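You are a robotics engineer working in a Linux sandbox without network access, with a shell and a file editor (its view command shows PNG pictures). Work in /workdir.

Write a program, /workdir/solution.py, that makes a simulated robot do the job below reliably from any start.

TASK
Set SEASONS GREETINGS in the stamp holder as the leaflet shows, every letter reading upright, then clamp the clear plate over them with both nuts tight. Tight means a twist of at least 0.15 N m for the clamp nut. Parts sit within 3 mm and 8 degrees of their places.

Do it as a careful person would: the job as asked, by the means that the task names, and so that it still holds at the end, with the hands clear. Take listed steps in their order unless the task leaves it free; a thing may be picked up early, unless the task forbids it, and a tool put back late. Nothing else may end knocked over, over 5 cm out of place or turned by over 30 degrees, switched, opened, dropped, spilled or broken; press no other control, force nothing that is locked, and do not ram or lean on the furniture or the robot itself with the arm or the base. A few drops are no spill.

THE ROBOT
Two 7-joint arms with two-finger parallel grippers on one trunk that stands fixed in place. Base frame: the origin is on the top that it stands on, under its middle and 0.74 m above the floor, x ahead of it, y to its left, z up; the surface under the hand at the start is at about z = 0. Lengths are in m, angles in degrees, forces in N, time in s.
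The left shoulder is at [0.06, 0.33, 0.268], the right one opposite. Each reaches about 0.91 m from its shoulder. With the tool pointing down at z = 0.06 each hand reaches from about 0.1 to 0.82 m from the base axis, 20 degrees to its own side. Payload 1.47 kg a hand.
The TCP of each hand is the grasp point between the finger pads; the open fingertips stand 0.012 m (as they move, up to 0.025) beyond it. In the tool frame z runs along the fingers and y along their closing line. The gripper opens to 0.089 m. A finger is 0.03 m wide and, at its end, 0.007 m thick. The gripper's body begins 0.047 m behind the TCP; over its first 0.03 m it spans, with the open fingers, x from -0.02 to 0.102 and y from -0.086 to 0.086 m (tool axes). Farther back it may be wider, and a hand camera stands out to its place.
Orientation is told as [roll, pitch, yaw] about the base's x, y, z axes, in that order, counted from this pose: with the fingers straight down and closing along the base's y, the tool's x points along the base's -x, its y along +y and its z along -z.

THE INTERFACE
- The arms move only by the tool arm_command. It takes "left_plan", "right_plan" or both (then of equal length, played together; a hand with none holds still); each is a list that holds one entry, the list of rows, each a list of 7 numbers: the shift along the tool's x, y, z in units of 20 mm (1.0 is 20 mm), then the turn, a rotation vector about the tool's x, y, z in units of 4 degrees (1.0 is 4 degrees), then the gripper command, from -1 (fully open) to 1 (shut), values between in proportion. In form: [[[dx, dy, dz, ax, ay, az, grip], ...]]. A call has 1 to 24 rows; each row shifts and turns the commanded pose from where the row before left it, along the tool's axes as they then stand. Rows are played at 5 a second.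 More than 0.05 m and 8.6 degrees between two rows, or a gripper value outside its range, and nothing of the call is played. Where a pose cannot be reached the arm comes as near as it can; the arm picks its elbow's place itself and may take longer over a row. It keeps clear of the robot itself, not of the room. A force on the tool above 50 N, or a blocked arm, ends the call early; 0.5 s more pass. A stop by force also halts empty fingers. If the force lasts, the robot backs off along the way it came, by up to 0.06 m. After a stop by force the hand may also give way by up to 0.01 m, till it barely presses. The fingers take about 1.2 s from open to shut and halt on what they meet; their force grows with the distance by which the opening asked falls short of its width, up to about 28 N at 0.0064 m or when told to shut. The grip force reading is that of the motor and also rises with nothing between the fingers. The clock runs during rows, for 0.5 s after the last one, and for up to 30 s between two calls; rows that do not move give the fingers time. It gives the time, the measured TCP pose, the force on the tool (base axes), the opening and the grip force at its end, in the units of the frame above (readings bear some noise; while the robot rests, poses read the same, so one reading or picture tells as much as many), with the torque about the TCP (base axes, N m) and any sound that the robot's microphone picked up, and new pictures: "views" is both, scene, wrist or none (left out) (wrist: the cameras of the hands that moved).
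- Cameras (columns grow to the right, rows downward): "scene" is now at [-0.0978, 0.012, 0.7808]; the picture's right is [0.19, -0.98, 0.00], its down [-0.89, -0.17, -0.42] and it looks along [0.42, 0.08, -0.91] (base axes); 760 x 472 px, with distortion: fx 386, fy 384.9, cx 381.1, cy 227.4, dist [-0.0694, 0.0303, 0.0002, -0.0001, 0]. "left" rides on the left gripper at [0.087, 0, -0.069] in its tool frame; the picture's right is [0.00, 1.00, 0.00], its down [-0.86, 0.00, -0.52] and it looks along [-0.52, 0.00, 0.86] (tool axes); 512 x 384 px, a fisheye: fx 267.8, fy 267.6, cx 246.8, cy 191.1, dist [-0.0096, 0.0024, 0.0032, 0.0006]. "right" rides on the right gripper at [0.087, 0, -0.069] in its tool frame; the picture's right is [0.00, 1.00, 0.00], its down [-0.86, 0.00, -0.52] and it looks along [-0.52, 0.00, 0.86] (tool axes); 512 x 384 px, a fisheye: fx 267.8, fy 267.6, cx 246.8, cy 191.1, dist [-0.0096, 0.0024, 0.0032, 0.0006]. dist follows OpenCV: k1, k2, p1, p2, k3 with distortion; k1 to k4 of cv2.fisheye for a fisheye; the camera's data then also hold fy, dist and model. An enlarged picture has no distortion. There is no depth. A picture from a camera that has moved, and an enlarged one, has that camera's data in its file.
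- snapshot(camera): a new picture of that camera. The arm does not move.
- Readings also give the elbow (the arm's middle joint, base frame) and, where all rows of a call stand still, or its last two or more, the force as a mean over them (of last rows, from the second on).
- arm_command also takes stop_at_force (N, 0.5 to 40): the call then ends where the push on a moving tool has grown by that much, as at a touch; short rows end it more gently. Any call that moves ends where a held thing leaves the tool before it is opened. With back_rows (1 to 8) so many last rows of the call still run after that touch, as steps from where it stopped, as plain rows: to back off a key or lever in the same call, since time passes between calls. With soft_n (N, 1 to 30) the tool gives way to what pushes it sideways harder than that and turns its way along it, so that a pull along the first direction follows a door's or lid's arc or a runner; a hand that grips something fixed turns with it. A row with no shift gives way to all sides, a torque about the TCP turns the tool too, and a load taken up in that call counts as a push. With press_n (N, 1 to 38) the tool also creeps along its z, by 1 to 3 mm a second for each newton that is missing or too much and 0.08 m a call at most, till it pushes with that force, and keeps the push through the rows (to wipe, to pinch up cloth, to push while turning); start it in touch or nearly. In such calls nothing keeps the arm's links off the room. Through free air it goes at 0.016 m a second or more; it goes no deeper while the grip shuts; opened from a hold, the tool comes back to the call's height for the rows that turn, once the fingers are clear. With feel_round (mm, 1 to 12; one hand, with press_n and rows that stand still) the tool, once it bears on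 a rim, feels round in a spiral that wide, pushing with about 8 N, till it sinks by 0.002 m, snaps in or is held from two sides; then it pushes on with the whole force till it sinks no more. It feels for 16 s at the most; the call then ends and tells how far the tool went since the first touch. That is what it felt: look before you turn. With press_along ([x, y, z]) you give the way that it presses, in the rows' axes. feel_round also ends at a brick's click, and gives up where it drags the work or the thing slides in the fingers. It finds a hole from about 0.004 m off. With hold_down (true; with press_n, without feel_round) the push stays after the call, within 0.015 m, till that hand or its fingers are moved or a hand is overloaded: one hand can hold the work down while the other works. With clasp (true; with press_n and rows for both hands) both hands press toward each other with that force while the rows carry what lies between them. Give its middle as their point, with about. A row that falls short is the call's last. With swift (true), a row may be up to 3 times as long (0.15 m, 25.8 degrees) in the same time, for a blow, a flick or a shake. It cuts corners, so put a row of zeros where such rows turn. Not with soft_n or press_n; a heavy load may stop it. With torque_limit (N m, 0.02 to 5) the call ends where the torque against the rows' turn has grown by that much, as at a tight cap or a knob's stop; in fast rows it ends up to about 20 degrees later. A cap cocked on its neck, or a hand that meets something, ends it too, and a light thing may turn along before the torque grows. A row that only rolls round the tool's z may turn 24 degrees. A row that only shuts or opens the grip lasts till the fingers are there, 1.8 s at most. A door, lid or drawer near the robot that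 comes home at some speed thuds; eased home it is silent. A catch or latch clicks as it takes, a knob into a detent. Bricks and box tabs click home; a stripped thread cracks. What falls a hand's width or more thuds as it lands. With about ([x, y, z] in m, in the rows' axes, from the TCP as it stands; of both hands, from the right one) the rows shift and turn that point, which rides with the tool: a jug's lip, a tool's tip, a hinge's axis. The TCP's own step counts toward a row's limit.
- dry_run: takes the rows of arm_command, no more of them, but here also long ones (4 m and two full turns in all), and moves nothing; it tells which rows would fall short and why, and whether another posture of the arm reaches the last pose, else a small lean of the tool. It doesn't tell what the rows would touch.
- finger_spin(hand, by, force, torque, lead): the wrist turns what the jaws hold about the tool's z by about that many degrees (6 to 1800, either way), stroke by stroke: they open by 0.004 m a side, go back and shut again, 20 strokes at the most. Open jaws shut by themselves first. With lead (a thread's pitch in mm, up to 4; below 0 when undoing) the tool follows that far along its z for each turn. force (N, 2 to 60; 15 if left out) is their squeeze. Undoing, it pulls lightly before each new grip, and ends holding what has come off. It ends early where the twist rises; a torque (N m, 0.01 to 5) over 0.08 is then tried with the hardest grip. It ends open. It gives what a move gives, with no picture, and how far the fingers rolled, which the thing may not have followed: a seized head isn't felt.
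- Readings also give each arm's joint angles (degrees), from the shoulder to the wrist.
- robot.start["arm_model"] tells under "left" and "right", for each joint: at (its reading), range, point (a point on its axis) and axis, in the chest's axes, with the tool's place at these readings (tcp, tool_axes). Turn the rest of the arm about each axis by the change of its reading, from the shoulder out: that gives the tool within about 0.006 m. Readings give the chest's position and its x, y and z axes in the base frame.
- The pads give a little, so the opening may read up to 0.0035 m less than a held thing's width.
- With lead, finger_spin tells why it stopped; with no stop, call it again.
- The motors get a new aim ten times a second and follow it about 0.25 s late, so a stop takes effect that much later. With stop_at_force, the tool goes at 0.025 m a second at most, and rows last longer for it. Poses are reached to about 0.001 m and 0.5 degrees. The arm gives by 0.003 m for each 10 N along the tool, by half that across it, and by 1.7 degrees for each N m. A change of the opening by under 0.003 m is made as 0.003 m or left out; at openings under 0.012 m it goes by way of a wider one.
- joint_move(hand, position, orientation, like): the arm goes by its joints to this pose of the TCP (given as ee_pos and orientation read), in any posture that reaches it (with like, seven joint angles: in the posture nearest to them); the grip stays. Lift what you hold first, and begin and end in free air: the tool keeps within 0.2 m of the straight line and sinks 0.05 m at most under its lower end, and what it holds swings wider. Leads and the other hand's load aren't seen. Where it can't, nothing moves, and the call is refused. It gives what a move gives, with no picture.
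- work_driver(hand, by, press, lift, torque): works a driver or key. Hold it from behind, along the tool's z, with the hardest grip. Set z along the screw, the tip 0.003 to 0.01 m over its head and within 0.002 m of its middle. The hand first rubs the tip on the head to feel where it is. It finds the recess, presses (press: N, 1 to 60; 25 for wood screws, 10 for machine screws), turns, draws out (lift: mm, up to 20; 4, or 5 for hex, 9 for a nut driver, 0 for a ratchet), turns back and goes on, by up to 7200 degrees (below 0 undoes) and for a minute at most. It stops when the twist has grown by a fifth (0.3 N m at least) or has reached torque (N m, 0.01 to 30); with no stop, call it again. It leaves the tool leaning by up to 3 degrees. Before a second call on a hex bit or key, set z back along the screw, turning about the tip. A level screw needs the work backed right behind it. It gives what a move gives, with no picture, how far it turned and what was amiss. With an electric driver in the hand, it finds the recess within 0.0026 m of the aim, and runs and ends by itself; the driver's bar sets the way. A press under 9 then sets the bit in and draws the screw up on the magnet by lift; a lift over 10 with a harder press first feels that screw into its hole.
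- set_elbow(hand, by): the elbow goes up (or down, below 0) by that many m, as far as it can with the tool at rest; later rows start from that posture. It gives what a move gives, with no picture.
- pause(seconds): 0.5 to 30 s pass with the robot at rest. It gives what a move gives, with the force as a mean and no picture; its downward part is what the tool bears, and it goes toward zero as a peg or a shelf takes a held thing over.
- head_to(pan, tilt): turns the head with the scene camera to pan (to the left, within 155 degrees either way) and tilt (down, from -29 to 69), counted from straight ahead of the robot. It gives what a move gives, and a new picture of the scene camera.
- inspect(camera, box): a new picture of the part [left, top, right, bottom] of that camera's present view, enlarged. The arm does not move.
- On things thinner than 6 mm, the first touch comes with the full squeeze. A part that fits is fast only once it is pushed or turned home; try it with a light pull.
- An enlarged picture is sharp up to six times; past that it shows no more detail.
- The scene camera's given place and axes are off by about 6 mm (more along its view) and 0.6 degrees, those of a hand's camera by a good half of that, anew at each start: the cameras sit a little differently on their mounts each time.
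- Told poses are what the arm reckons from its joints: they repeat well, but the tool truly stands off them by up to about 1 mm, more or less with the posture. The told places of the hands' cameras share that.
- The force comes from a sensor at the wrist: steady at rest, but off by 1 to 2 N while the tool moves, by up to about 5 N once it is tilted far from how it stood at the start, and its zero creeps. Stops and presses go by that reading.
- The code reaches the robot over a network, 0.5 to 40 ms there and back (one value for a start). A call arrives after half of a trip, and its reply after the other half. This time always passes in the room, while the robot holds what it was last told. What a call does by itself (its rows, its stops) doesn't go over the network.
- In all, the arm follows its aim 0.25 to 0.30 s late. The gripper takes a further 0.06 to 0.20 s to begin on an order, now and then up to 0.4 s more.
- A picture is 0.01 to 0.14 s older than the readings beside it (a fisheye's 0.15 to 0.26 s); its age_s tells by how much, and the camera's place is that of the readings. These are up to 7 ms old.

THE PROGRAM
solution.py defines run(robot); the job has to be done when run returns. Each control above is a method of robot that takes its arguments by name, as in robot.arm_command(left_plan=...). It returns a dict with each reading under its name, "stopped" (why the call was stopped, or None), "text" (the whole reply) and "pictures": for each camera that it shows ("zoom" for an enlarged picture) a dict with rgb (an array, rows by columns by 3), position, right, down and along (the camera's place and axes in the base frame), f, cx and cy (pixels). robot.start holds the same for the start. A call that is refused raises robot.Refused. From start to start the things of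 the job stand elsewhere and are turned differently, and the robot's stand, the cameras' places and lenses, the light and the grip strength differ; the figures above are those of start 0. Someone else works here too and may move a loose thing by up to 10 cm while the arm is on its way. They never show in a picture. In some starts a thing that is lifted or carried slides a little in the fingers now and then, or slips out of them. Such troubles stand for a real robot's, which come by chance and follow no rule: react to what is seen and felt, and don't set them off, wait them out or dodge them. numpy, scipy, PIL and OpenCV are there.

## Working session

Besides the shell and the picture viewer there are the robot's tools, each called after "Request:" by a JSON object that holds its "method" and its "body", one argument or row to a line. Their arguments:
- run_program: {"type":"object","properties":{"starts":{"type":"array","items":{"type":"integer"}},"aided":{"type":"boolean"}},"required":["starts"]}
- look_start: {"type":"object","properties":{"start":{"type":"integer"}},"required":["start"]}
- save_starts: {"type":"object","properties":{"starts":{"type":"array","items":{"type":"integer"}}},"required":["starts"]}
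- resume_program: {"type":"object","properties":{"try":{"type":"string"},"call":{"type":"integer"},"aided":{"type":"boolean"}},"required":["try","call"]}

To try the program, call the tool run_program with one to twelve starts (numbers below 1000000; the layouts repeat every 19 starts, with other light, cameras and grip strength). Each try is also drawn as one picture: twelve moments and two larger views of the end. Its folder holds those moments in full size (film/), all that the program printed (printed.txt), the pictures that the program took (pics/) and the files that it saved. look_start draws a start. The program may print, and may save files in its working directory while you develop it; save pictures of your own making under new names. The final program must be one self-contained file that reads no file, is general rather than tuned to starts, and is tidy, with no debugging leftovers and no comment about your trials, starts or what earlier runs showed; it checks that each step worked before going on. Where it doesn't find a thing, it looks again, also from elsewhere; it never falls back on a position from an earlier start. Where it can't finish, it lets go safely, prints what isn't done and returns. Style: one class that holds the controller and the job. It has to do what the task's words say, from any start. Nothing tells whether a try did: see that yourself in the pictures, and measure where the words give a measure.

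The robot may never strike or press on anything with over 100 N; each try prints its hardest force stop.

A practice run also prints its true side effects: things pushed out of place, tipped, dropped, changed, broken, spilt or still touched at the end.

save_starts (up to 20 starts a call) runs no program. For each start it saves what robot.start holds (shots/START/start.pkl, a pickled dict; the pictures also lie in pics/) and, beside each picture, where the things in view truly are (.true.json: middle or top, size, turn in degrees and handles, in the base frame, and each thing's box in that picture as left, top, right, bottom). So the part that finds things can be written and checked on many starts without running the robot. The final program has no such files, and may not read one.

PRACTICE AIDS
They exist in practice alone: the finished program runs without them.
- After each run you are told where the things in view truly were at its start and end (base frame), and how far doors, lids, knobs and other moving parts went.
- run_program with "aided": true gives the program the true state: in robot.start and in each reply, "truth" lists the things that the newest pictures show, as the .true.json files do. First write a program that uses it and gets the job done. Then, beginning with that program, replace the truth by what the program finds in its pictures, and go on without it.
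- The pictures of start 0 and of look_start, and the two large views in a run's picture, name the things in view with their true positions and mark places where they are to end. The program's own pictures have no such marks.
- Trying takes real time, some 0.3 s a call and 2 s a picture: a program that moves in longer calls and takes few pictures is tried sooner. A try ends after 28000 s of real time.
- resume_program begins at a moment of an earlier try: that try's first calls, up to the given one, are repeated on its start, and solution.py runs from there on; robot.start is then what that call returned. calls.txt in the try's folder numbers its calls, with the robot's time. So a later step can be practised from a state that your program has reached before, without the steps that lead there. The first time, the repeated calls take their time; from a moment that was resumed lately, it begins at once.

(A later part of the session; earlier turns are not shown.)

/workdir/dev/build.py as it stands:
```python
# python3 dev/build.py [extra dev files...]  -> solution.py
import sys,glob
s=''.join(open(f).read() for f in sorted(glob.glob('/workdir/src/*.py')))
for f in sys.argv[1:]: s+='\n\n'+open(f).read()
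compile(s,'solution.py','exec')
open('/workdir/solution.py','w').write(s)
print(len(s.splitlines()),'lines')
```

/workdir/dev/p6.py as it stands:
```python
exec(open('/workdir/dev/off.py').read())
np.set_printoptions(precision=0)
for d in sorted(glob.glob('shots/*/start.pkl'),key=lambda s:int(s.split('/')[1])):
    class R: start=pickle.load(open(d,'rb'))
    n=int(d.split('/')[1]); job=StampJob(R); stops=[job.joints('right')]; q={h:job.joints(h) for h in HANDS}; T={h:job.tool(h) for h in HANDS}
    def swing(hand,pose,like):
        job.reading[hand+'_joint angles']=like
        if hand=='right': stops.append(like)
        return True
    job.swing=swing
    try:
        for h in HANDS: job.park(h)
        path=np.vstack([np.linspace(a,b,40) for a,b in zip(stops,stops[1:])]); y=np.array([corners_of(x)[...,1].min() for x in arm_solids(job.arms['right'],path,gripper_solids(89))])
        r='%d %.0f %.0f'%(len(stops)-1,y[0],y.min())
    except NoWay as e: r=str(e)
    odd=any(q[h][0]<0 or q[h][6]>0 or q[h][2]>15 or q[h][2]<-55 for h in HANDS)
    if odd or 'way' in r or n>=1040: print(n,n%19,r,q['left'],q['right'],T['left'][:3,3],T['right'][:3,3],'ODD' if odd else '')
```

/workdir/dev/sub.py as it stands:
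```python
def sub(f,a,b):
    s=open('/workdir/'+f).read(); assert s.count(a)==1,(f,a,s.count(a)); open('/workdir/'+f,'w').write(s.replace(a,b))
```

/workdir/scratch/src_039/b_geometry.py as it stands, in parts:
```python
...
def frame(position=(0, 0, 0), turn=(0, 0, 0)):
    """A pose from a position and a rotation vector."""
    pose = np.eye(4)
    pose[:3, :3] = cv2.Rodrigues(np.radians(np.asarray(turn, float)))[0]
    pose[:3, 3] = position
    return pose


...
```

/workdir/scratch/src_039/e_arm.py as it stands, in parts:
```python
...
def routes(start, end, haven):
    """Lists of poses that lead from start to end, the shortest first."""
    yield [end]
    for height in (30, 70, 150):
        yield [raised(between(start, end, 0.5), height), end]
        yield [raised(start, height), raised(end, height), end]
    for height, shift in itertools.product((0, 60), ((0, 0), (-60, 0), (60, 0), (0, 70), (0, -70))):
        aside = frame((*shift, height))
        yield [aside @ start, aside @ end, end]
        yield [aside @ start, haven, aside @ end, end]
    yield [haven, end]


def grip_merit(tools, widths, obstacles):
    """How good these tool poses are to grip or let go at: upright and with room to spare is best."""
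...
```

```bash
cd /workdir && cat src/h_plan.py src/i_handle.py; cat dev/tail.py; cat dev/x10.py
```

```text
    # ---- planning

    def free_spots(self, part, shunned):
        """Some roomy spots on the mat and the racks, well apart from one another and from the shunned boxes."""
        obstacles = self.obstacles(part)
        tops = corners_of(obstacles)[..., 2].max(axis=1)
        chosen = []
        for points, count in ((MAT_SPOTS, 8), (RACK_SPOTS, 4)):
            spots = np.array([self.jig @ frame(point) for point in points])
            standing = (spots @ boxes((-8, 8, -8, 8, 0, 35)))[:, None]
            room = clearance(standing, obstacles[tops > spots[0, 2, 3] + 1], 32)
            nearest = np.min([np.linalg.norm(spots[:, :2, 3] - arm.points[0, :2], axis=1)
                              for arm in self.arms.values()], axis=0)
            merit = room - 0.01 * distance(spots, part.pose) - 0.3 * np.maximum(280 - nearest, 0)
            merit[(room < 14) | (clearance(standing, shunned, 60) < 60)] = -np.inf
            for _ in range(count):
                if np.isfinite(merit.max()):
                    chosen.append(spots[np.argmax(merit)])
                    merit[distance(spots, chosen[-1]) < 65] = -np.inf
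        return chosen

    def plan(self, part, goals, table):
        """The best hand, grip and goal to take a part to one of some poses, or None."""
        if not goals:
            return None
        obstacles, goals = self.obstacles(part), np.array(goals)
        picks = part.pose @ table.poses
        merit = table.holds + grip_merit(picks, table.widths, obstacles)
        merit += 0.2 * np.any([angle(picks, self.tool(hand)) < 12 for hand in HANDS], axis=0)
        grips, goals = promising_pairs(table, merit, goals, floor_under(self.jig, goals[:, :3, 3]))
        puts = goals @ table.poses[grips]
        merit = merit[grips] + grip_merit(puts, table.widths[grips], obstacles)
        best, found = -np.inf, None
        order = np.argsort(-merit)[:np.isfinite(merit).sum()]
        for start in range(0, len(order), 250):
            batch = order[start:start + 250]
            for hand in HANDS:
                total = merit[batch] + self.arm_merit(hand, picks[grips[batch]], puts[batch], obstacles)
                if total.max() > best:
                    best, index = total.max(), batch[np.argmax(total)]
                    found = SimpleNamespace(part=part, hand=hand, grip=table.poses[grips[index]],
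                                            width=table.widths[grips[index]], goal=goals[index], place=None)
            if found is not None:
                break
        return found

    def arm_merit(self, hand, picks, puts, obstacles):
        """How well an arm gets to these pairs of tool poses."""
        arm, other = self.arms[hand], self.arms[other_hand(hand)]
        parked = arm_solids(other, solve(other, PARKED[other_hand(hand)][None])[0], gripper_solids(40))[0]
        back = frame((0, 0, -STANDOFF))
        angles, slack = solve(arm, np.vstack([picks @ back, picks, raised(puts, 60), puts]))
        room = arm_room(arm, angles, gripper_solids(0)[-3:], np.vstack([obstacles, parked]), 5).min(axis=0)
        ease = clearance(arm_solids(arm, angles, NO_SOLIDS)[:, 3:], BODY_SOLIDS, 25)
        slack, room, ease = (values.reshape(4, -1).min(axis=0) for values in (slack, room, ease))
        stops = [np.tile(self.joints(hand), (len(picks), 1)), *angles.reshape(4, -1, 7)]
        turns = np.abs(np.diff(stops, axis=0)).max(axis=2)
        ends = np.array([picks, puts])
        stretch = np.maximum(np.linalg.norm(ends[..., :2, 3] - arm.points[0, :2], axis=-1) - 500, 0).sum(axis=0)
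        failures = sum(((distance(ends, pose) < 25) & (angle(ends, pose) < 20)).any(axis=0)
                       for name, pose in self.failed_grips if name == hand)
        merit = (0.005 * np.minimum(slack, 25) + 0.008 * ease - 0.0005 * turns.sum(axis=0) - 0.002 * stretch
                 - 0.3 * failures)
        possible = (slack > 5) & (room > 3) & (turns[1] < 40) & (turns[3] < 40) & (failures < 2)
        return np.where(possible, merit, -np.inf)

    def plan_aside(self, part, shunned=NO_SOLIDS):
        """A plan that sets a part down on a free spot, upright if it can be done.

        Else a nut is let go at a slant from which it settles flat, or the part is laid down another way.
        """
        kind = KINDS[part.kind]
        if part.kind == "plate":
            rails = self.jig @ frame(PLATE_REST)
            free = clearance(raised(rails, 3) @ kind.solids[None], self.obstacles(part), 2)[0] > 1
            return self.plan(part, turned_about(rails, (0, 180)) if free else [], kind.grips)
        spots = [pose for spot in self.free_spots(part, shunned) for pose in turned_about(spot, range(0, 360, 30))]
        if not spots:
            return None
        plan = self.plan(part, [raised(spot, kind.foot) for spot in spots], kind.grips)
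        if plan is None and part.kind == "nut":
            slanting = [pose for spot in spots[:48]
                        for pose in turned_about(spot @ frame((0, 0, 11), (0, 30, 0)), kind.turns)]
            plan = self.plan(part, slanting, kind.grips)
        for skew, lying in itertools.product((0, 12, -12, 20, -20), kind.lying):
            plan = plan or self.plan(part, self.lying_goals(part, spots, lying), skewed(part, skew))
        return plan

    def lying_goals(self, part, spots, lying):
        """New ways to lay a part on its side, where a slanting hand has most room to take it and stand it up."""
        kind, obstacles = KINDS[part.kind], self.obstacles(part)
        spots = [spot for spot in spots if all(distance(spot, used) > 30 for used in self.lying_spots)] or spots
        slanting = [frame(tip, (0, lean, 0)) @ frame((0, 0, FINGERTIP), (0, 0, turn)) @ TOOL_DOWN
                    for turn in (0, 180) for tip, lean in (((9, 0, 16), 40), ((-2, 0, 14), 53))]
        tools = np.array([spot @ tool for spot in spots for tool in slanting])
        merit = grip_merit(tools, np.full(len(tools), kind.fine_grips.widths[0]), obstacles)
        merit += np.max([self.arm_merit(hand, tools, tools, obstacles) for hand in HANDS], axis=0)
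        merit = np.maximum(merit, -3).reshape(-1, 2, 2).sum(axis=2).max(axis=1)
        best = np.argsort(-merit)[:min(np.sum(merit > merit.max() - 1), 40)]
        return [pose for index in best for pose in turned_about(spots[index] @ lying, kind.turns)]

    def fitting(self, place):
        """The loose parts that fit a place or may fit it, the easiest first."""
        parts = [part for part in self.parts
                 if not part.fixed and part.kind == place.kind and part.letter in (place.letter, None)]
        return sorted(parts, key=lambda part: (part.letter is None, tilt(part.pose) > 8,
                                               min(distance(part.pose, self.tool(hand)) for hand in HANDS)))

    def plan_for(self, place):
        """The next move that brings a fitting part nearer to a place."""
        goals = turned_about(self.jig @ place.pose, right_turns(place))
        loose, fitting = [part for part in self.parts if not part.fixed], self.fitting(place)
        needed = goals[0] @ KINDS[place.kind].solids
        for part in loose:
            if part.kind != "plate" and clearance(solids_of(part)[None], needed, 2)[0] < 2:
                return self.plan_aside(part, needed)
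        for part in fitting:
            plan = self.plan(part, goals, KINDS[part.kind].fine_grips)
            if plan is not None:
                plan.place = place
            if plan := plan or self.plan_aside(part):
                return plan
        for part in fitting:
            needed = solids_of(part)
            if part.kind == "plate":
                needed = np.vstack([needed, self.jig @ frame(PLATE_REST) @ PLATE_SOLIDS])
            rooms = clearance(np.array([solids_of(other)[:2] for other in loose]), needed, 45)
            for room, other in sorted(zip(rooms, loose), key=lambda entry: entry[0]):
                if other is not part and room < 45 and (plan := self.plan_aside(other, needed)):
                    return plan
        return None

    # ---- handling parts

    @contextlib.contextmanager
    def trying(self, hand, pose):
        """Note a tool pose as one that has failed, unless the enclosed steps succeed."""
        self.failed_grips.append((hand, pose))
        yield
        self.failed_grips.pop()

    def measure(self, hand, part):
        """Look at a part from close by and correct what is known of it."""
        view = self.look(hand, moved(part.pose, KINDS[part.kind].marks), 40, part)
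        pose, support = find_again(view, part)
        if support < 0.5:
            self.doubted_points.append(middle_of(part))
            raise Mishap(f"a {part.kind} is not where it was seen")
        square = None if part.kind == "plate" else squared(pose, 7)
        part.pose = pose if square is None else square
        if part.kind == "peg":
            letter, pose, score = read_letter(view, part.pose @ frame((0, 0, 8)), LETTERS_SQUARE, 4)
            if tilt(part.pose) > 8:
                part.letter = None
            elif score > 0.8:
                part.letter, part.pose = letter, pose
        if square is not None:
            part.pose = rested(view, part, 6 if tilt(square) > 8 else 2.5)
            part.pose, _ = fit_shape(view, shape_of(part), part.pose, REACHES[2:], (1, 1, 0.4, 0.1, 0.1, 3))

    def examine(self, part):
        """Measure a part from wherever a hand gets a good view of it."""
        middle, obstacles = part.pose[:3, 3], self.obstacles(part)
        tools = np.array([frame(middle, (0, 0, yaw)) @ frame(turn=(0, lean, 0)) @ TOOL_DOWN @ frame((0, 0, -90))
                          for yaw in range(0, 360, 30) for lean in (-20, 0, 20)])
        blind = [hidden(middle[None], eye, grown(obstacles, -1))[0] for eye in (tools @ HAND_CAMERA)[:, :3, 3]]
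        merit = np.where(blind, -np.inf, grip_merit(tools, np.full(len(tools), 36), obstacles))
        merit = np.array([merit + self.arm_merit(hand, tools, tools, obstacles) for hand in HANDS])
        if not np.isfinite(merit.max()):
            self.doubted_points.append(middle)
            raise Mishap(f"no hand gets a view of a {part.kind}")
        side, index = np.unravel_index(np.argmax(merit), merit.shape)
        with self.trying(HANDS[side], tools[index]):
            self.set_fingers(HANDS[side], 36)
            self.reach(HANDS[side], tools[index])
            self.measure(HANDS[side], part)

    def open_for(self, plan):
        if abs(self.openings[plan.hand] - plan.width - PLAY) > 1:
            self.set_fingers(plan.hand, plan.width + PLAY)

    def approach(self, plan):
        """Bring the open fingers round a part."""
        hand, target = plan.hand, plan.part.pose @ plan.grip
        self.open_for(plan)
        if not (self.glide(hand, target @ frame((0, 0, -22)))
                and self.glide(hand, target, step=4, stop_at_force=5)):
            raise Mishap(f"the fingers met something on their way to a {plan.part.kind}")

    def pick(self, plan):
        hand, part = plan.hand, plan.part
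        with self.trying(hand, part.pose @ plan.grip):
            self.approach(plan)
            self.held = SimpleNamespace(hand=hand, part=part, grip=inverse(part.pose) @ self.tool(hand),
                                        width=plan.width, origin=self.tool(hand))
            self.set_fingers(hand, 0)
            self.check_hold()
        self.rise(hand, 70)
        self.check_hold()

    def holds(self):
        return self.held is not None and -4.5 < self.width(self.held.hand) - self.held.width < 2

    def check_hold(self):
        if not self.holds():
            raise Mishap(f"the {self.held.part.kind} is not between the fingers")

    def height_over(self, goal):
        """How high the held part is over a pose."""
        return (self.tool(self.held.hand) @ inverse(self.held.grip) - goal)[2, 3]

    def holder_shape(self):
        """The holder's edges with those of the letters that are set."""
        heads = [square_edges(*place.pose[:2, 3], 7.6, 7.6, PEG_SEAT + 7.9, 4) for place in LETTER_PLACES
                 if self.occupant(place) is not None]
        studs = [side_edges((0, y, PLATE_SEAT + 1), 3, STUD_TOP - PLATE_SEAT - 2, 1) for y in STUDS]
        return np.vstack([HOLDER_SHAPE[0], *heads, *studs]), ()

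    def sight_held(self, goal, in_holder):
        """Measure how the held part sits in the fingers; gives the goal as the same picture shows it."""
        hand, part = self.held.hand, self.held.part
        kind, tool = KINDS[part.kind], self.tool(hand)
        expected = tool @ inverse(self.held.grip)
        view = self.look(hand, np.vstack([moved(expected, kind.marks), moved(goal, kind.marks)]), 40, part)
        pose, support = find_held(view, part, expected, tool, in_holder)
        if support < 0.35:
            raise Mishap(f"the {part.kind} can't be made out in the fingers")
        self.held.grip = inverse(pose) @ tool
        if not in_holder:
            return goal
        view.blockers = np.vstack([view.blockers, grown(pose @ opaque_solids(part.kind), 0.5)])
        jig, support = fit_shape(view, self.holder_shape(), self.jig, REACHES, (2, 2, 0.6, 0.05, 0.05, 0.3))
        if support < 0.1:
            raise Mishap("the holder can't be made out")
        return jig @ inverse(self.jig) @ goal

    def line_up(self, plan):
        """Bring the held part close over its goal; gives the goal as the hand sees it."""
        hand, part = plan.hand, plan.part
        entry = KINDS[part.kind].entry if plan.place else 0
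        aside = frame(self.jig[:3, :3] @ KINDS[part.kind].lookout)
        for _ in range(3):
            self.reach(hand, aside @ raised(plan.goal, entry + 20) @ self.held.grip, 30)
            self.check_hold()
            before = self.held.grip
            goal = self.sight_held(plan.goal, plan.place is not None)
            if distance(before, self.held.grip) < 2.5 and angle(before, self.held.grip) < 4:
                break
        if part.kind == "plate":
            self.glide(hand, raised(goal, entry + 20) @ self.held.grip)
        if not self.glide(hand, raised(goal, entry + 4) @ self.held.grip, step=5, stop_at_force=5) and plan.place:
            raise Mishap(f"the {part.kind} met something over its place")
        return goal

    def put(self, plan):
        hand, part = plan.hand, plan.part
        with self.trying(hand, plan.goal @ plan.grip):
            goal = self.line_up(plan)
            if plan.place:
                self.insert(goal)
            else:
                self.glide(hand, raised(goal, -1.5) @ self.held.grip, step=2, stop_at_force=4)
            if plan.place and part.kind == "nut":
                self.run_down(goal)
        self.let_go(hand, plan.width)
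        part.pose, self.stalled = goal, False
        if tilt(goal) > 60:
            self.lying_spots.append(goal)
        self.measure(hand, part)

    def insert(self, goal):
        """Lower the held part into its place, and feel for the way in if a rim stops it."""
        hand, kind = self.held.hand, KINDS[self.held.part.kind]
        self.glide(hand, raised(goal, -1.5) @ self.held.grip, step=2, stop_at_force=kind.push)
        if self.height_over(goal) > kind.caught:
            self.play(hand, [STILL] * 3, press_n=10, feel_round=3)
            self.aims[hand] = self.tool(hand)
        self.check_hold()
        if self.height_over(goal) > kind.caught:
            raise Mishap(f"the {self.held.part.kind} does not go in")

    def run_down(self, goal):
        """Screw the held nut down its stud till it nearly bears on the plate."""
        hand, left = self.held.hand, (self.height_over(goal) - 0.8) * 360 / PITCH
        self.held = None
        for by in (left / 2, left / 2):
            if self.spin(hand, by) < by - 20:
                break

    def let_go(self, hand, width):
        self.held = None
        self.set_fingers(hand, width + PLAY)
        self.glide(hand, self.tool(hand) @ frame((0, 0, -STANDOFF)))

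    def stand_over(self, plan):
        """Bring the open hand to where it sees the part that it is to take."""
        self.open_for(plan)
        self.reach(plan.hand, plan.part.pose @ plan.grip @ frame((0, 0, -STANDOFF)))

# ---- development only
import time as _time, pickle as _pickle, json as _json, os as _os
np.set_printoptions(precision=2, suppress=True, linewidth=200)
_LOG = open('log.txt', 'w'); _N = [0]; _T0 = _time.time(); _JOB = [None]; _VIEWS = {}
def log(*a):
    j = _JOB[0]
    print('%6.1f' % (j.reading['clock'] if j else 0), '%5.0f' % (_time.time() - _T0), 'c%d' % _N[0], *a, file=_LOG, flush=True)
def ps(p): return '%s %s' % (np.round(p[:3, 3], 2), np.round(rotation_vector(p), 1))
def _wrap(name, after=None, before=None):
    f = getattr(StampJob, name, None)
    if f is None: return
    def g(self, *a, **k):
        _JOB[0] = self
        if before: before(self, *a, **k)
        try: r = f(self, *a, **k)
        except Mishap as e:
            if not getattr(e, 'told', 0): log('MISHAP in', name, e); e.told = 1
            raise
        if after: after(self, r, *a, **k)
        return r
    setattr(StampJob, name, g)
def _call(self, r, control, **k):
    _N[0] += 1
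    if r.get('stopped'): log('  stopped', control, r['stopped'][:60] if 'as much as was asked' in r['stopped'] else r['stopped'], [self.reading[h + '_ft_force'] for h in HANDS])
    if 'press_n' in k or control not in ('arm_command', 'inspect', 'joint_move', 'head_to', 'pause') or any(w in r['text'] for w in ('thud', 'crack', 'click', 'heard')): log('  text', ' | '.join(l for l in r['text'].split('\n') if not l.startswith(('left_', 'right_', 'chest', 'head pan', 'clock')))[:500])
    if getattr(self, 'leaflet', None) is not None and control != 'inspect':
        for h in HANDS:
            room = arm_room(self.arms[h], self.joints(h)[None], gripper_solids(20), self.jig @ ROOM_SOLIDS, 30).min()
            if room < 0: log('  NEAR WALL', h, round(room), self.joints(h))
    if r.get('truth'): self._truth = r['truth']
_wrap('call', _call)
def _look(self, v, camera, *a, **k):
    v.id = _N[0]
    _pickle.dump(SimpleNamespace(**{**vars(v), 'image': cv2.imencode('.jpg', v.image.astype(np.uint8), [1, 97])[1], 'camera': camera, 'tool': self.tool(camera) if camera in HANDS else None, 'jig': self.jig}), open('v%04d.pkl' % _N[0], 'wb'))
_wrap('look', _look)
def _swing(self, r, hand, pose, like):
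    if not r: log('  REFUSED', hand, np.round(pose[:3, 3]), np.round(pose[:3, 2], 2), np.round(like), 'from', np.round(self.joints(hand)))
_wrap('swing', _swing)
def _glide(self, r, hand, target, **k):
    log('  glide', hand, 'err', np.round((self.tool(hand) - target)[:3, 3], 1), np.round(rotation_vector(self.tool(hand) @ inverse(target)), 1), 'z %.1f' % self.tool(hand)[2, 3], 'F', self.reading[hand + '_ft_force'], 'w %.1f' % self.width(hand), '' if r else 'STOP')
_wrap('glide', _glide)
_wrap('travel', lambda self, r, hand, t: log('  travel', hand, np.round(t[:3, 3]), np.round(self.joints(hand))))
def _near(self, pose):
    tr = getattr(self, '_truth', None) or []
    if isinstance(tr, dict): tr = tr.get('things', [])
    c = moved(pose, (0, 0, -9.5))
    t = min(tr, key=lambda t: np.linalg.norm(np.array(t['centre']) * 1e3 - c), default=None)
    return '' if t is None else 'truth %s d%s yaw %s tilt %s' % (t['name'][-1], np.round(c - np.array(t['centre']) * 1e3, 1), t.get('yaw'), t.get('tilt'))
_wrap('measure', lambda self, r, hand, part: log('measure', part.kind, part.letter, ps(part.pose), 'tilt %.0f' % tilt(part.pose), _near(self, part.pose) if part.kind == 'peg' else ''))
_wrap('sight_held', lambda self, r, goal, *a: log('held', 'shift', ps(inverse(self.held.grip) @ self._g0), 'goal', np.round((r - goal)[:3, 3], 2), _near(self, self.tool(self.held.hand) @ inverse(self.held.grip))), lambda self, *a: setattr(self, '_g0', self.held.grip))
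def _plan(self, p, place):
    log('plan', place.letter or place.kind, None if p is None else (p.hand, p.part.letter, np.round(p.part.pose[:3, 3]).tolist(), 'tilt %.0f/%.0f' % (180 - tilt(p.part.pose @ p.grip), 180 - tilt(p.goal @ p.grip)), np.round(inverse(p.grip)[:3, 3], 1).tolist(), 'FINAL' if p.place else ('aside', np.round(p.goal[:3, 3]).tolist(), round(float(tilt(p.goal))))))
_wrap('plan_for', _plan)
_wrap('calibrate_hand', lambda self, r, hand: log('calib', hand, ps(self.mounts[hand]), 'jig', ps(r)))
_wrap('prepare', lambda self, r: log('prepared', ps(self.mounts['scene']), 'leaflet', ps(inverse(self.jig) @ self.leaflet @ inverse(LEAFLET_LEAN))))
_wrap('survey', lambda self, r: log('survey', ' '.join('%s(%.0f,%.0f,%.0f%s)' % (p.letter or p.kind, *p.pose[:3, 3], ' t%.0f' % tilt(p.pose) if tilt(p.pose) > 5 else '') for p in self.parts if not p.fixed)))
for _n in ('pick', 'put', 'fill', 'reach'): _wrap(_n)
_fit, _locate, _depth = fit_shape, locate, [0]
def _record(name, view, shape, r):
    if not _depth[0] and getattr(view, 'id', None) and view.image.shape[1] < 700:
        log('   ', name, 'v%d' % view.id, 'sup %.2f' % r[1], ps(r[0]))
        pts = seen_edges(shape, r[0], view.pose[:3, 3])[0]; pts = moved(r[0], pts)
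        _pickle.dump((view.id, project(view, pts[shows(view, pts)]).astype(np.float32), r[1]), open('fits.pkl', 'ab'))
def fit_shape(view, shape, *a, **k):
    r = _fit(view, shape, *a, **k); _record('fit', view, shape, r); return r
def locate(view, shape, *a, **k):
    _depth[0] += 1
    try: r = _locate(view, shape, *a, **k)
    finally: _depth[0] -= 1
    _record('locate', view, shape, r); return r
_init = StampJob.__init__
def _init2(self, robot):
    if 'arm_model' not in robot.start or len(robot.start.get('pictures') or {}) < 3:
        st = _pickle.load(open('/workdir/shots/0/start.pkl', 'rb'))
        class R:
            start = {**st, **{k: v for k, v in robot.pause(seconds=0.5).items() if k != 'pictures'}}
            def __getattr__(s, n): return getattr(robot, n)
        return _init(self, R())
    _init(self, robot)
StampJob.__init__ = _init2

def resumed(robot, run):
    import glob, re
    job = StampJob(robot); _JOB[0] = job
    D = glob.glob('/workdir/runs/%s*' % run)[0]
    if _os.path.exists(D + '/prepared.pkl'):
        job.mounts, job.jig, job.leaflet, job.lenses = _pickle.load(open(D + '/prepared.pkl', 'rb'))
    else:
        for f in sorted(glob.glob(D + '/v*.pkl'))[12:]:
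            v = _pickle.load(open(f, 'rb')); job.jig = v.jig
            if v.tool is not None: job.mounts[v.camera] = inverse(v.tool @ HAND_CAMERA) @ v.pose
        a = [np.array(t.split(), float) for t in re.findall(r'\[(.*?)\]', [l for l in open(D + '/log.txt') if ' prepared ' in l][0])]
        job.mounts['scene'] = frame(a[0], a[1]); job.leaflet = job.jig @ frame(a[2], a[3]) @ LEAFLET_LEAN
        job.lenses = {**job.lenses, **job.call('head_to', pan=0, tilt=62)['pictures']}
    _pickle.dump((job.mounts, job.jig, job.leaflet, job.lenses), open('prepared.pkl', 'wb')); job.prepared = True
    return job
def assume(job, count):
    for place in PLACES[:count]:
        job.parts.append(new_part(place.kind, job.jig @ place.pose, place.letter)); job.parts[-1].fixed = True
_wrap('prepare', lambda self, r: _pickle.dump((self.mounts, self.jig, self.leaflet, self.lenses), open('prepared.pkl', 'wb')))
_wrap('spin', lambda self, r, hand, by, **k: log('spin', hand, round(by), k, 'rolled', r, 'tool', ps(self.tool(hand)), 'T', self.reading[hand + '_torque'], 'F', self.reading[hand + '_ft_force']))
_wrap('recover', None, lambda self: log('RECOVER holds', self.holds()))
for _n in ('check_letters', 'tighten', 'work', 'insert'): _wrap(_n)
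_wrap('work', lambda self, r: log('DONE'))
_rl = read_letter
def read_letter(view, face, pictures, span):
    r = _rl(view, face, pictures, span)
    if (span == 8 or pictures is LETTERS_SQUARE) and r[2] < 0.9 and tilt(face) < 8: log('    read', r[0], '%.2f' % r[2], np.round((r[1] - face)[:2, 3], 1), round(float(angle(r[1], face))))
    return r
log('begin', _time.strftime('%H:%M:%S'))
def run(robot):
    job = resumed(robot, '039_start103')
    job.park_both()
    rng = np.random.default_rng(1); out = []
    for hand in HANDS:
        arm = job.arms[hand]; n = 0; side = 1 if hand == 'left' else -1
        while n < 75:
            pos = (rng.uniform(220, 420), side * rng.uniform(-160, 160), rng.uniform(115, 135))
            lean = rng.choice([-1, 1]) * rng.uniform(35, 65)
            tool = frame(pos, (0, 0, rng.uniform(0, 360))) @ frame(turn=(0, lean, 0)) @ TOOL_DOWN
            if not np.isfinite(job.arm_merit(hand, tool[None], tool[None], np.vstack([job.furniture(), boxes((0, 700, -600, 600, 0, 60))]))[0]): continue
            q = solve(arm, tool[None])[0][0]
            if not path_is_free(arm, [job.joints(hand), q], job.carried(hand), np.vstack([job.furniture(), boxes((0, 700, -600, 600, 0, 60))]), 14): continue
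            n += 1
            ok = job.swing(hand, tool, q)
            out.append((hand, tool, q, ok, job.joints(hand)))
            log('TRY', hand, ok, np.round(tool[:3, 3]), np.round(tool[:3, 2], 2), round(lean), np.round(q), np.round(job.joints(hand) - q) if ok else '')
            if ok: job.park(hand)
    _pickle.dump(out, open('tries.pkl', 'wb'))
```

```bash
cd /workdir && ls -d runs/*start14 runs/*start33 runs/*start52 runs/*start71 runs/*start109 2>/dev/null; for d in $(ls -d runs/*start14 runs/*start33 runs/*start52 runs/*start71 runs/*start109 2>/dev/null); do echo == $d; head -8 $d/log.txt | cut -c1-200; head -5 $d/calls.txt | cut -c1-250; done; OMP_NUM_THREADS=1 python3 dev/p6.py; cat dev/off.py
```

```text
runs/006_start14
runs/031_start33
runs/033_start52
runs/034_start71
runs/039_start109
== runs/006_start14
1 3.3 s joint_move
2 6.6 s joint_move
3 7.7 s head_to
4 7.7 s inspect
5 7.8 s inspect
== runs/031_start33
   0.0     0 c0 begin 15:21:11
   3.3     2 c1   travel left [300. 380. 440.] [-12. -39.   0. 115.   0. 104. -12.]
   7.0     5 c2   travel right [ 300. -350.  440.] [ -5. -40.   0. 115.   0. 104.  -5.]
  12.7    12 c6   travel left [295.  27. 170.] [ 51. -12.   1. 140.   0.  52. -38.]
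  13.6    13 c7   glide left err [-0.2 -0.   0. ] [-0.1  0.   0.2] z 170.0 F [0.0, 0.2, 0.4] w 26.4 
  13.6    15 c8     locate v8 sup 0.85 [290.66 -44.49   0.74] [-0.3 -0.2 -0.1]
  13.6    15 c8     fit v8 sup 0.86 [290.66 -44.49   0.75] [-0.3 -0.2 -0.1]
  15.7    17 c9   travel left [294. -63. 170.] [ 53.   2.   6. 125.  -0.  53. -31.]
1 3.3 s joint_move
2 7.0 s joint_move
3 8.1 s head_to
4 8.2 s inspect
5 10.7 s arm_command
== runs/033_start52
   0.0     0 c0 begin 16:15:37
   3.3     3 c1   travel left [300. 380. 440.] [-11. -39.  -0. 115.  -0. 104. -12.]
   7.1     5 c2   travel right [ 300. -350.  440.] [ -5. -40.   0. 116.   0. 104.  -5.]
  13.2    14 c6   travel left [282.  37. 170.] [ 51. -15.   2. 143.   0.  52. -37.]
  14.4    16 c7   glide left err [-0.   0.4 -0.4] [-0.3  0.  -0.2] z 169.6 F [0.3, -0.2, -0.4] w 25.8 
  14.4    18 c8     locate v8 sup 0.81 [293.96 -42.94   3.77] [-0.7 -0.1  0. ]
  14.4    18 c8     fit v8 sup 0.81 [293.96 -42.94   3.78] [-0.7 -0.1  0. ]
  15.7    19 c9   travel left [282. -53. 170.] [ 54.  -1.   6. 128.   0.  53. -30.]
1 3.3 s joint_move
2 7.1 s joint_move
3 8.2 s head_to
4 8.3 s inspect
5 11.2 s arm_command
== runs/034_start71
   0.0     0 c0 begin 17:25:05
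   3.3     2 c1   travel left [300. 380. 440.] [-11. -39.  -0. 115.  -0. 104. -12.]
   7.1     4 c2   travel right [ 300. -350.  440.] [ -5. -40.   0. 116.   0. 104.  -5.]
  13.3    14 c6   travel left [287.  32. 170.] [ 51. -14.   2. 142.   0.  52. -38.]
  14.3    15 c7   glide left err [-0.   0.4 -0.4] [-0.1  0.3  0. ] z 169.6 F [0.3, 0.0, -0.1] w 26.4 
  14.3    17 c8     locate v8 sup 0.77 [290.47 -43.65   1.97] [-0.3 -0.1 -0.3]
  14.3    17 c8     fit v8 sup 0.77 [290.48 -43.65   1.97] [-0.3 -0.1 -0.3]
  15.5    18 c9   travel left [286. -58. 170.] [ 53.   0.   6. 127.  -0.  53. -31.]
1 3.3 s joint_move
2 7.1 s joint_move
3 8.3 s head_to
4 8.3 s inspect
5 11.3 s arm_command
== runs/039_start109
   0.0     0 c0 begin 19:41:15
   3.3     3 c1   travel left [300. 380. 440.] [-12. -39.   0. 115.   0. 104. -12.]
   6.7     5 c2   travel right [ 300. -350.  440.] [ -4. -40.   0. 116.  -0. 104.  -4.]
  12.9    16 c6   travel left [286.  33. 170.] [ 52. -14.   1. 142.   0.  52. -37.]
  13.9    18 c7   glide left err [-0.2 -0.5  0. ] [ 0.  -0.1 -0.3] z 170.0 F [-0.1, 0.0, 0.0] w 25.6 
  13.9    21 c8     locate v8 sup 0.81 [288.08 -40.4   -3.83] [-0.1  0.2 -0.5]
  13.9    21 c8     fit v8 sup 0.81 [288.08 -40.4   -3.84] [-0.1  0.2 -0.5]
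  15.1    22 c9   travel left [287. -57. 170.] [ 54.   0.   6. 127.  -0.  53. -30.]
1 3.3 s joint_move
2 6.7 s joint_move
3 7.8 s head_to
4 7.8 s inspect
5 10.9 s arm_command
10 10 1 -427 -461 [  74.  -39.  -46.  132.  -27.   78. -139.] [   6.   10.   24.   98.   -4.   73. -148.] [399. 235. 271.] [520. -77. 277.] ODD
14 14 the right hand has no free way [  35.  -10.    4.  113.    1.   77. -140.] [-91. -70.  51. 129.  48. 104. 128.] [388.  54. 318.] [ 391. -346.  286.] ODD
1005 17 the right hand has no free way [  68.  -40.  -28.  126.  -18.   90. -134.] [  44.  -14.   -5.  121.   -1.   73. -141.] [337. 200. 350.] [383. -80. 290.] 
1021 14 1 -636 -636 [  17.   13.   21.   89.   -5.   79. -141.] [  73.  -48.  -39.  123.  -28.   97. -139.] [497.  14. 305.] [ 367. -282.  356.] ODD
1031 5 the right hand has no free way [  77.  -38.  -44.  122.  -25.   88. -139.] [  43.  -13.   -4.  117.   -1.   76. -141.] [400. 232. 334.] [385. -75. 312.] 
1040 14 1 -547 -547 [  19.    3.   16.  113.   -1.   65. -145.] [-64. -14.  43. 114.  10.  77. 156.] [460.  57. 236.] [ 471. -446.  313.] ODD
1041 15 2 -543 -543 [  93.  -23.  -64.  120.  -22.   72. -142.] [  62.  -24.  -34.  124.  -14.   77. -148.] [462. 181. 263.] [ 418. -199.  301.] ODD
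1042 16 2 -537 -538 [  39.  -15.  -14.  126.   -4.   68. -154.] [  58.  -26.  -21.  120.   -9.   85. -140.] [429. 173. 263.] [ 363. -148.  352.] 
1043 17 3 -483 -483 [  70.  -34.  -49.  130.  -26.   76. -147.] [  45.  -16.   -8.  115.   -2.   81. -142.] [424. 269. 267.] [379. -96. 338.] 
1044 18 1 -540 -540 [  40.  -10.  -13.  123.   -2.   67. -152.] [  47.  -30.  -14.  125.   -7.   84. -145.] [440. 144. 258.] [ 350. -174.  340.] 
1045 0 1 -566 -566 [  39.  -15.  -14.  121.   -4.   74. -153.] [  62.  -33.  -25.  127.  -13.   84. -138.] [430. 172. 297.] [ 351. -174.  330.] 
1046 1 3 -518 -518 [  30.  -16.   -7.  124.   -2.   72. -156.] [  84.  -17.  -52.  122.  -15.   69. -142.] [427. 178. 286.] [ 440. -146.  259.] 
1047 2 1 -572 -572 [  61.  -27.  -23.  119.  -10.   86. -139.] [  62.  -34.  -24.  124.  -13.   88. -138.] [363. 149. 355.] [ 345. -184.  353.] 
1048 3 3 -479 -479 [  62.  -39.  -25.  127.  -16.   89. -138.] [  55.  -10.  -25.  117.   -5.   73. -149.] [335. 202. 347.] [ 443. -134.  292.] 
1049 4 2 -625 -625 [  26.    5.   11.  110.   -1.   65. -143.] [  74.  -44.  -43.  129.  -28.   86. -138.] [462.  37. 235.] [ 387. -254.  304.] 
1050 5 3 -485 -487 [  83.  -49.  -43.  120.  -31.   99. -134.] [  48.  -16.  -10.  119.   -3.   77. -141.] [380. 264. 361.] [380. -94. 314.] 
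1051 6 1 -572 -572 [  61.  -26.  -23.  123.  -10.   81. -138.] [  62.  -34.  -24.  124.  -13.   88. -138.] [366. 139. 326.] [ 345. -184.  355.] 
1052 7 2 -581 -581 [  61.  -21.  -22.  119.   -8.   81. -138.] [  80.  -31.  -50.  129.  -24.   74. -138.] [374. 116. 333.] [ 418. -199.  261.] 
1053 8 3 -447 -474 [  68.  -35.  -41.  129.  -22.   80. -143.] [  36.   -9.    4.  116.    1.   73. -140.] [398. 236. 296.] [388. -49. 292.] 
1054 9 3 -494 -494 [  84.  -39.  -47.  120.  -28.   89. -136.] [  47.  -18.  -10.  121.   -3.   77. -142.] [406. 222. 333.] [ 376. -108.  315.] 
1055 10 the right hand has no free way [  78.  -52.  -48.  127.  -36.   93. -139.] [  36.  -10.    4.  120.    1.   70. -141.] [395. 304. 310.] [387. -59. 275.] 
1056 11 2 -578 -578 [  46.  -12.   -7.  118.   -2.   74. -140.] [  61.  -29.  -47.  129.  -22.   73. -155.] [386.  68. 301.] [ 437. -291.  263.] 
1057 12 3 -535 -535 [  54.  -17.  -27.  123.   -8.   72. -150.] [  83.  -21.  -51.  121.  -17.   74. -141.] [429. 172. 284.] [ 435. -157.  281.] 
1058 13 1 -545 -545 [  61.  -21.  -22.  118.   -8.   82. -138.] [  44.  -28.  -23.  128.  -11.   79. -154.] [373. 118. 341.] [ 395. -241.  308.] 
1059 14 1 -534 -534 [  29.    2.    5.  114.   -0.   64. -146.] [-57.  -8.  41. 110.   5.  76. 162.] [458.  62. 235.] [ 497. -433.  310.] ODD
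# offline planning: load(run, survey number) -> job ; chain(job, part) prints the moves that stand a part up
exec(open('/workdir/solution.py').read().split('# ---- development only')[0])
import pickle,time,glob,re,os,sys
np.set_printoptions(precision=1,suppress=True,linewidth=200)
def view(run,i):
    v=pickle.load(open('/workdir/runs/%s/v%04d.pkl'%(run,i),'rb')); v.image=cv2.imdecode(v.image,1).astype(np.float32); return v
def load(run,k,filled=0):
    class R: start=pickle.load(open('/workdir/shots/0/start.pkl','rb'))
    job=StampJob(R); job.mounts,job.jig,job.leaflet,job.lenses=pickle.load(open('/workdir/runs/%s/prepared.pkl'%run,'rb'))
    for h in HANDS: job.reading[h+'_joint angles']=solve(job.arms[h],PARKED[h][None])[0][0]
    cache='/tmp/parts_%s_%d_%d.pkl'%(run,k,filled)
    if os.path.exists(cache): job.parts=pickle.load(open(cache,'rb')); return job
    for p in PLACES[:filled]: job.parts.append(new_part(p.kind,job.jig@p.pose,p.letter)); job.parts[-1].fixed=True
    c=int([l for l in open('/workdir/runs/%s/log.txt'%run) if ' survey ' in l][k].split()[2][1:]); vs=[]
    while os.path.exists('/workdir/runs/%s/v%04d.pkl'%(run,c)) and len(vs)<21: vs.insert(0,view(run,c)); c-=1
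    vs=vs[-(21 if len(vs)>=21 else 15 if len(vs)>=15 else 9):]
    job.park_both=lambda:None; job.batches_of_views=lambda:[b for b in (vs[:9],vs[9:15],vs[15:]) if b]; job.survey()
    pickle.dump(job.parts,open(cache,'wb')); return job
def nearest(job,x,y): return min(job.parts,key=lambda p:np.hypot(p.pose[0,3]-x,p.pose[1,3]-y))
def chain(job,part):
    out=[]; pose=part.pose
    for k in range(4):
        t=time.time(); p=job.plan_aside(part)
        if p is None: out.append('NONE %.0fs'%(time.time()-t)); break
        out.append('%s w%.0f %.0f/%.0f %s t%.0f %.0fs'%(p.hand[0],p.width,180-tilt(part.pose@p.grip),180-tilt(p.goal@p.grip),p.goal[:2,3].round(),tilt(p.goal),time.time()-t)); part.pose=p.goal; job.lying_spots.append(p.goal)
        if tilt(p.goal)<31: break
    print(part.kind,part.letter,pose[:3,3],'t%.0f:'%tilt(pose),' -> '.join(out),flush=True); part.pose=posehead: cannot open 'runs/006_start14/log.txt' for reading: No such file or directory
```

```bash
cd /workdir && cat > /tmp/e1.py <<'EOF'
exec(open('dev/sub.py').read())
sub('src/e_arm.py', """    yield [haven, end]
""", """    yield [haven, end]
    for shift in ((100, 0, -60), (180, 0, -100), (180, 60, -100)):
        yield [frame(shift) @ haven, end]
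""")
EOF
python3 /tmp/e1.py && python3 dev/build.py dev/tail.py && OMP_NUM_THREADS=1 python3 dev/p6.py
```

```text
1969 lines
10 10 1 -427 -461 [  74.  -39.  -46.  132.  -27.   78. -139.] [   6.   10.   24.   98.   -4.   73. -148.] [399. 235. 271.] [520. -77. 277.] ODD
14 14 the right hand has no free way [  35.  -10.    4.  113.    1.   77. -140.] [-91. -70.  51. 129.  48. 104. 128.] [388.  54. 318.] [ 391. -346.  286.] ODD
1021 14 1 -636 -636 [  17.   13.   21.   89.   -5.   79. -141.] [  73.  -48.  -39.  123.  -28.   97. -139.] [497.  14. 305.] [ 367. -282.  356.] ODD
1040 14 1 -547 -547 [  19.    3.   16.  113.   -1.   65. -145.] [-64. -14.  43. 114.  10.  77. 156.] [460.  57. 236.] [ 471. -446.  313.] ODD
1041 15 2 -543 -543 [  93.  -23.  -64.  120.  -22.   72. -142.] [  62.  -24.  -34.  124.  -14.   77. -148.] [462. 181. 263.] [ 418. -199.  301.] ODD
1042 16 2 -537 -538 [  39.  -15.  -14.  126.   -4.   68. -154.] [  58.  -26.  -21.  120.   -9.   85. -140.] [429. 173. 263.] [ 363. -148.  352.] 
1043 17 3 -483 -483 [  70.  -34.  -49.  130.  -26.   76. -147.] [  45.  -16.   -8.  115.   -2.   81. -142.] [424. 269. 267.] [379. -96. 338.] 
1044 18 1 -540 -540 [  40.  -10.  -13.  123.   -2.   67. -152.] [  47.  -30.  -14.  125.   -7.   84. -145.] [440. 144. 258.] [ 350. -174.  340.] 
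1045 0 1 -566 -566 [  39.  -15.  -14.  121.   -4.   74. -153.] [  62.  -33.  -25.  127.  -13.   84. -138.] [430. 172. 297.] [ 351. -174.  330.] 
1046 1 3 -518 -518 [  30.  -16.   -7.  124.   -2.   72. -156.] [  84.  -17.  -52.  122.  -15.   69. -142.] [427. 178. 286.] [ 440. -146.  259.] 
1047 2 1 -572 -572 [  61.  -27.  -23.  119.  -10.   86. -139.] [  62.  -34.  -24.  124.  -13.   88. -138.] [363. 149. 355.] [ 345. -184.  353.] 
1048 3 3 -479 -479 [  62.  -39.  -25.  127.  -16.   89. -138.] [  55.  -10.  -25.  117.   -5.   73. -149.] [335. 202. 347.] [ 443. -134.  292.] 
1049 4 2 -625 -625 [  26.    5.   11.  110.   -1.   65. -143.] [  74.  -44.  -43.  129.  -28.   86. -138.] [462.  37. 235.] [ 387. -254.  304.] 
1050 5 3 -485 -487 [  83.  -49.  -43.  120.  -31.   99. -134.] [  48.  -16.  -10.  119.   -3.   77. -141.] [380. 264. 361.] [380. -94. 314.] 
1051 6 1 -572 -572 [  61.  -26.  -23.  123.  -10.   81. -138.] [  62.  -34.  -24.  124.  -13.   88. -138.] [366. 139. 326.] [ 345. -184.  355.] 
1052 7 2 -581 -581 [  61.  -21.  -22.  119.   -8.   81. -138.] [  80.  -31.  -50.  129.  -24.   74. -138.] [374. 116. 333.] [ 418. -199.  261.] 
1053 8 3 -447 -474 [  68.  -35.  -41.  129.  -22.   80. -143.] [  36.   -9.    4.  116.    1.   73. -140.] [398. 236. 296.] [388. -49. 292.] 
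1054 9 3 -494 -494 [  84.  -39.  -47.  120.  -28.   89. -136.] [  47.  -18.  -10.  121.   -3.   77. -142.] [406. 222. 333.] [ 376. -108.  315.] 
1055 10 2 -451 -470 [  78.  -52.  -48.  127.  -36.   93. -139.] [  36.  -10.    4.  120.    1.   70. -141.] [395. 304. 310.] [387. -59. 275.] 
1056 11 2 -578 -578 [  46.  -12.   -7.  118.   -2.   74. -140.] [  61.  -29.  -47.  129.  -22.   73. -155.] [386.  68. 301.] [ 437. -291.  263.] 
1057 12 3 -535 -535 [  54.  -17.  -27.  123.   -8.   72. -150.] [  83.  -21.  -51.  121.  -17.   74. -141.] [429. 172. 284.] [ 435. -157.  281.] 
1058 13 1 -545 -545 [  61.  -21.  -22.  118.   -8.   82. -138.] [  44.  -28.  -23.  128.  -11.   79. -154.] [373. 118. 341.] [ 395. -241.  308.] 
1059 14 1 -534 -534 [  29.    2.    5.  114.   -0.   64. -146.] [-57.  -8.  41. 110.   5.  76. 162.] [458.  62. 235.] [ 497. -433.  310.] ODD
```

Request:
{"method": "save_starts", "body": {
  "starts": [2005,2024,2043,2062,2081,2012,2031,2050,2069,2088,2000,2019,2038,2009,2028,2047,2066,2085,2003,1998]
}}

```text
shots/2005: start.pkl, pics/000_scene.true.json, pics/000_right.true.json, pics/000_left.true.json
shots/2024: start.pkl, pics/000_scene.true.json, pics/000_right.true.json, pics/000_left.true.json
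shots/2043: start.pkl, pics/000_scene.true.json, pics/000_right.true.json, pics/000_left.true.json
shots/2062: start.pkl, pics/000_scene.true.json, pics/000_right.true.json, pics/000_left.true.json
shots/2081: start.pkl, pics/000_scene.true.json, pics/000_right.true.json, pics/000_left.true.json
shots/2012: start.pkl, pics/000_scene.true.json, pics/000_right.true.json, pics/000_left.true.json
shots/2031: start.pkl, pics/000_scene.true.json, pics/000_right.true.json, pics/000_left.true.json
shots/2050: start.pkl, pics/000_scene.true.json, pics/000_right.true.json, pics/000_left.true.json
shots/2069: start.pkl, pics/000_scene.true.json, pics/000_right.true.json, pics/000_left.true.json
shots/2088: start.pkl, pics/000_scene.true.json, pics/000_right.true.json, pics/000_left.true.json
shots/2000: start.pkl, pics/000_scene.true.json, pics/000_right.true.json, pics/000_left.true.json
shots/2019: start.pkl, pics/000_scene.true.json, pics/000_right.true.json, pics/000_left.true.json
shots/2038: start.pkl, pics/000_scene.true.json, pics/000_right.true.json, pics/000_left.true.json
shots/2009: start.pkl, pics/000_scene.true.json, pics/000_right.true.json, pics/000_left.true.json
shots/2028: start.pkl, pics/000_scene.true.json, pics/000_right.true.json, pics/000_left.true.json
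shots/2047: start.pkl, pics/000_scene.true.json, pics/000_right.true.json, pics/000_left.true.json
shots/2066: start.pkl, pics/000_scene.true.json, pics/000_right.true.json, pics/000_left.true.json
shots/2085: start.pkl, pics/000_scene.true.json, pics/000_right.true.json, pics/000_left.true.json
shots/2003: start.pkl, pics/000_scene.true.json, pics/000_right.true.json, pics/000_left.true.json
shots/1998: start.pkl, pics/000_scene.true.json, pics/000_right.true.json, pics/000_left.true.json
```

```bash
cd /workdir && sed -i 's/n>=1040/n>=1990/' dev/p6.py && OMP_NUM_THREADS=1 python3 dev/p6.py
```

```text
10 10 1 -427 -461 [  74.  -39.  -46.  132.  -27.   78. -139.] [   6.   10.   24.   98.   -4.   73. -148.] [399. 235. 271.] [520. -77. 277.] ODD
14 14 the right hand has no free way [  35.  -10.    4.  113.    1.   77. -140.] [-91. -70.  51. 129.  48. 104. 128.] [388.  54. 318.] [ 391. -346.  286.] ODD
1021 14 1 -636 -636 [  17.   13.   21.   89.   -5.   79. -141.] [  73.  -48.  -39.  123.  -28.   97. -139.] [497.  14. 305.] [ 367. -282.  356.] ODD
1040 14 1 -547 -547 [  19.    3.   16.  113.   -1.   65. -145.] [-64. -14.  43. 114.  10.  77. 156.] [460.  57. 236.] [ 471. -446.  313.] ODD
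1041 15 2 -543 -543 [  93.  -23.  -64.  120.  -22.   72. -142.] [  62.  -24.  -34.  124.  -14.   77. -148.] [462. 181. 263.] [ 418. -199.  301.] ODD
1059 14 1 -534 -534 [  29.    2.    5.  114.   -0.   64. -146.] [-57.  -8.  41. 110.   5.  76. 162.] [458.  62. 235.] [ 497. -433.  310.] ODD
1998 3 3 -500 -500 [  32.  -26.  -19.  132.   -8.   73. -163.] [  52.  -19.  -14.  122.   -5.   76. -141.] [410. 273. 279.] [ 376. -111.  307.] 
2000 5 3 -465 -472 [  52.  -36.  -19.  128.  -11.   86. -143.] [  42.   -8.  -14.  116.   -2.   72. -150.] [338. 199. 343.] [ 446. -126.  286.] 
2003 8 3 -445 -474 [  66.  -44.  -36.  124.  -24.   93. -144.] [  36.   -8.    4.  118.    1.   71. -140.] [369. 280. 353.] [389. -47. 278.] 
2005 10 3 -466 -473 [  39.  -37.  -22.  132.  -13.   83. -158.] [  40.  -13.   -2.  111.   -0.   82. -142.] [365. 285. 318.] [384. -76. 345.] 
2009 14 2 -641 -641 [  10.    5.   20.   90.   -2.   86. -150.] [  72.  -49.  -42.  132.  -30.   88. -138.] [496.  91. 362.] [ 372. -274.  301.] ODD
2012 17 3 -527 -527 [  34.  -30.  -16.  126.   -8.   83. -159.] [  63.  -24.  -24.  122.  -10.   80. -138.] [386. 256. 334.] [ 370. -128.  322.] 
2019 5 3 -492 -492 [  83.  -46.  -44.  119.  -30.   96. -134.] [  47.  -18.  -10.  118.   -3.   80. -142.] [388. 252. 358.] [ 377. -106.  333.] 
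2024 10 1 -422 -462 [  76.  -41.  -43.  123.  -27.   89. -138.] [  10.    7.   24.   87.   -3.   87. -146.] [392. 246. 332.] [489. -58. 364.] ODD
2028 14 1 -649 -649 [   4.    9.   24.   98.   -4.   74. -150.] [  67.  -53.  -37.  129.  -29.   96. -141.] [525.  96. 280.] [ 349. -305.  338.] ODD
2031 17 3 -478 -478 [  61.  -32.  -24.  124.  -12.   86. -138.] [  46.  -15.   -8.  121.   -2.   74. -141.] [351. 173. 344.] [381. -87. 299.] 
2038 5 3 -497 -497 [  35.  -31.  -18.  133.   -9.   76. -158.] [  48.  -19.  -11.  119.   -4.   80. -142.] [383. 259. 292.] [ 375. -112.  332.] 
2043 10 3 -417 -471 [  52.  -33.  -30.  131.  -16.   78. -151.] [  28.    4.    9.   92.   -1.   84. -144.] [388. 252. 296.] [461. -39. 351.] 
2047 14 1 -569 -569 [  30.    2.    4.  113.   -0.   65. -146.] [-70. -19.  43. 119.  13.  75. 149.] [459.  61. 235.] [ 447. -467.  297.] ODD
2050 17 3 -483 -483 [  70.  -43.  -42.  131.  -27.   84. -140.] [  60.  -11.  -31.  120.   -6.   70. -148.] [384. 259. 297.] [ 443. -136.  271.] 
2062 10 3 -445 -472 [  63.  -42.  -25.  126.  -17.   93. -137.] [  30.   -4.    0.  115.    0.   70. -150.] [325. 218. 364.] [ 451. -100.  270.] 
2066 14 2 -615 -615 [  11.   15.   25.   93.   -7.   73. -142.] [  63.  -40.  -44.  129.  -27.   82. -150.] [519.  31. 265.] [ 406. -305.  293.] ODD
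2069 17 3 -517 -517 [  69.  -37.  -29.  122.  -17.   91. -135.] [  83.  -17.  -51.  119.  -14.   73. -142.] [343. 188. 364.] [ 440. -143.  284.] 
2081 10 3 -426 -472 [  80.  -47.  -47.  129.  -32.   87. -134.] [  29.    1.    5.  109.   -0.   70. -146.] [390. 249. 296.] [459. -60. 267.] 
2085 14 1 -641 -641 [  28.    8.   12.   92.   -2.   80. -140.] [  67.  -51.  -35.  125.  -27.   99. -142.] [463.   3. 320.] [ 349. -303.  360.] 
2088 17 3 -445 -472 [  84.  -34.  -50.  121.  -25.   83. -136.] [  30.   -4.    0.  115.    0.   69. -150.] [418. 200. 311.] [ 452. -101.  267.] 
```

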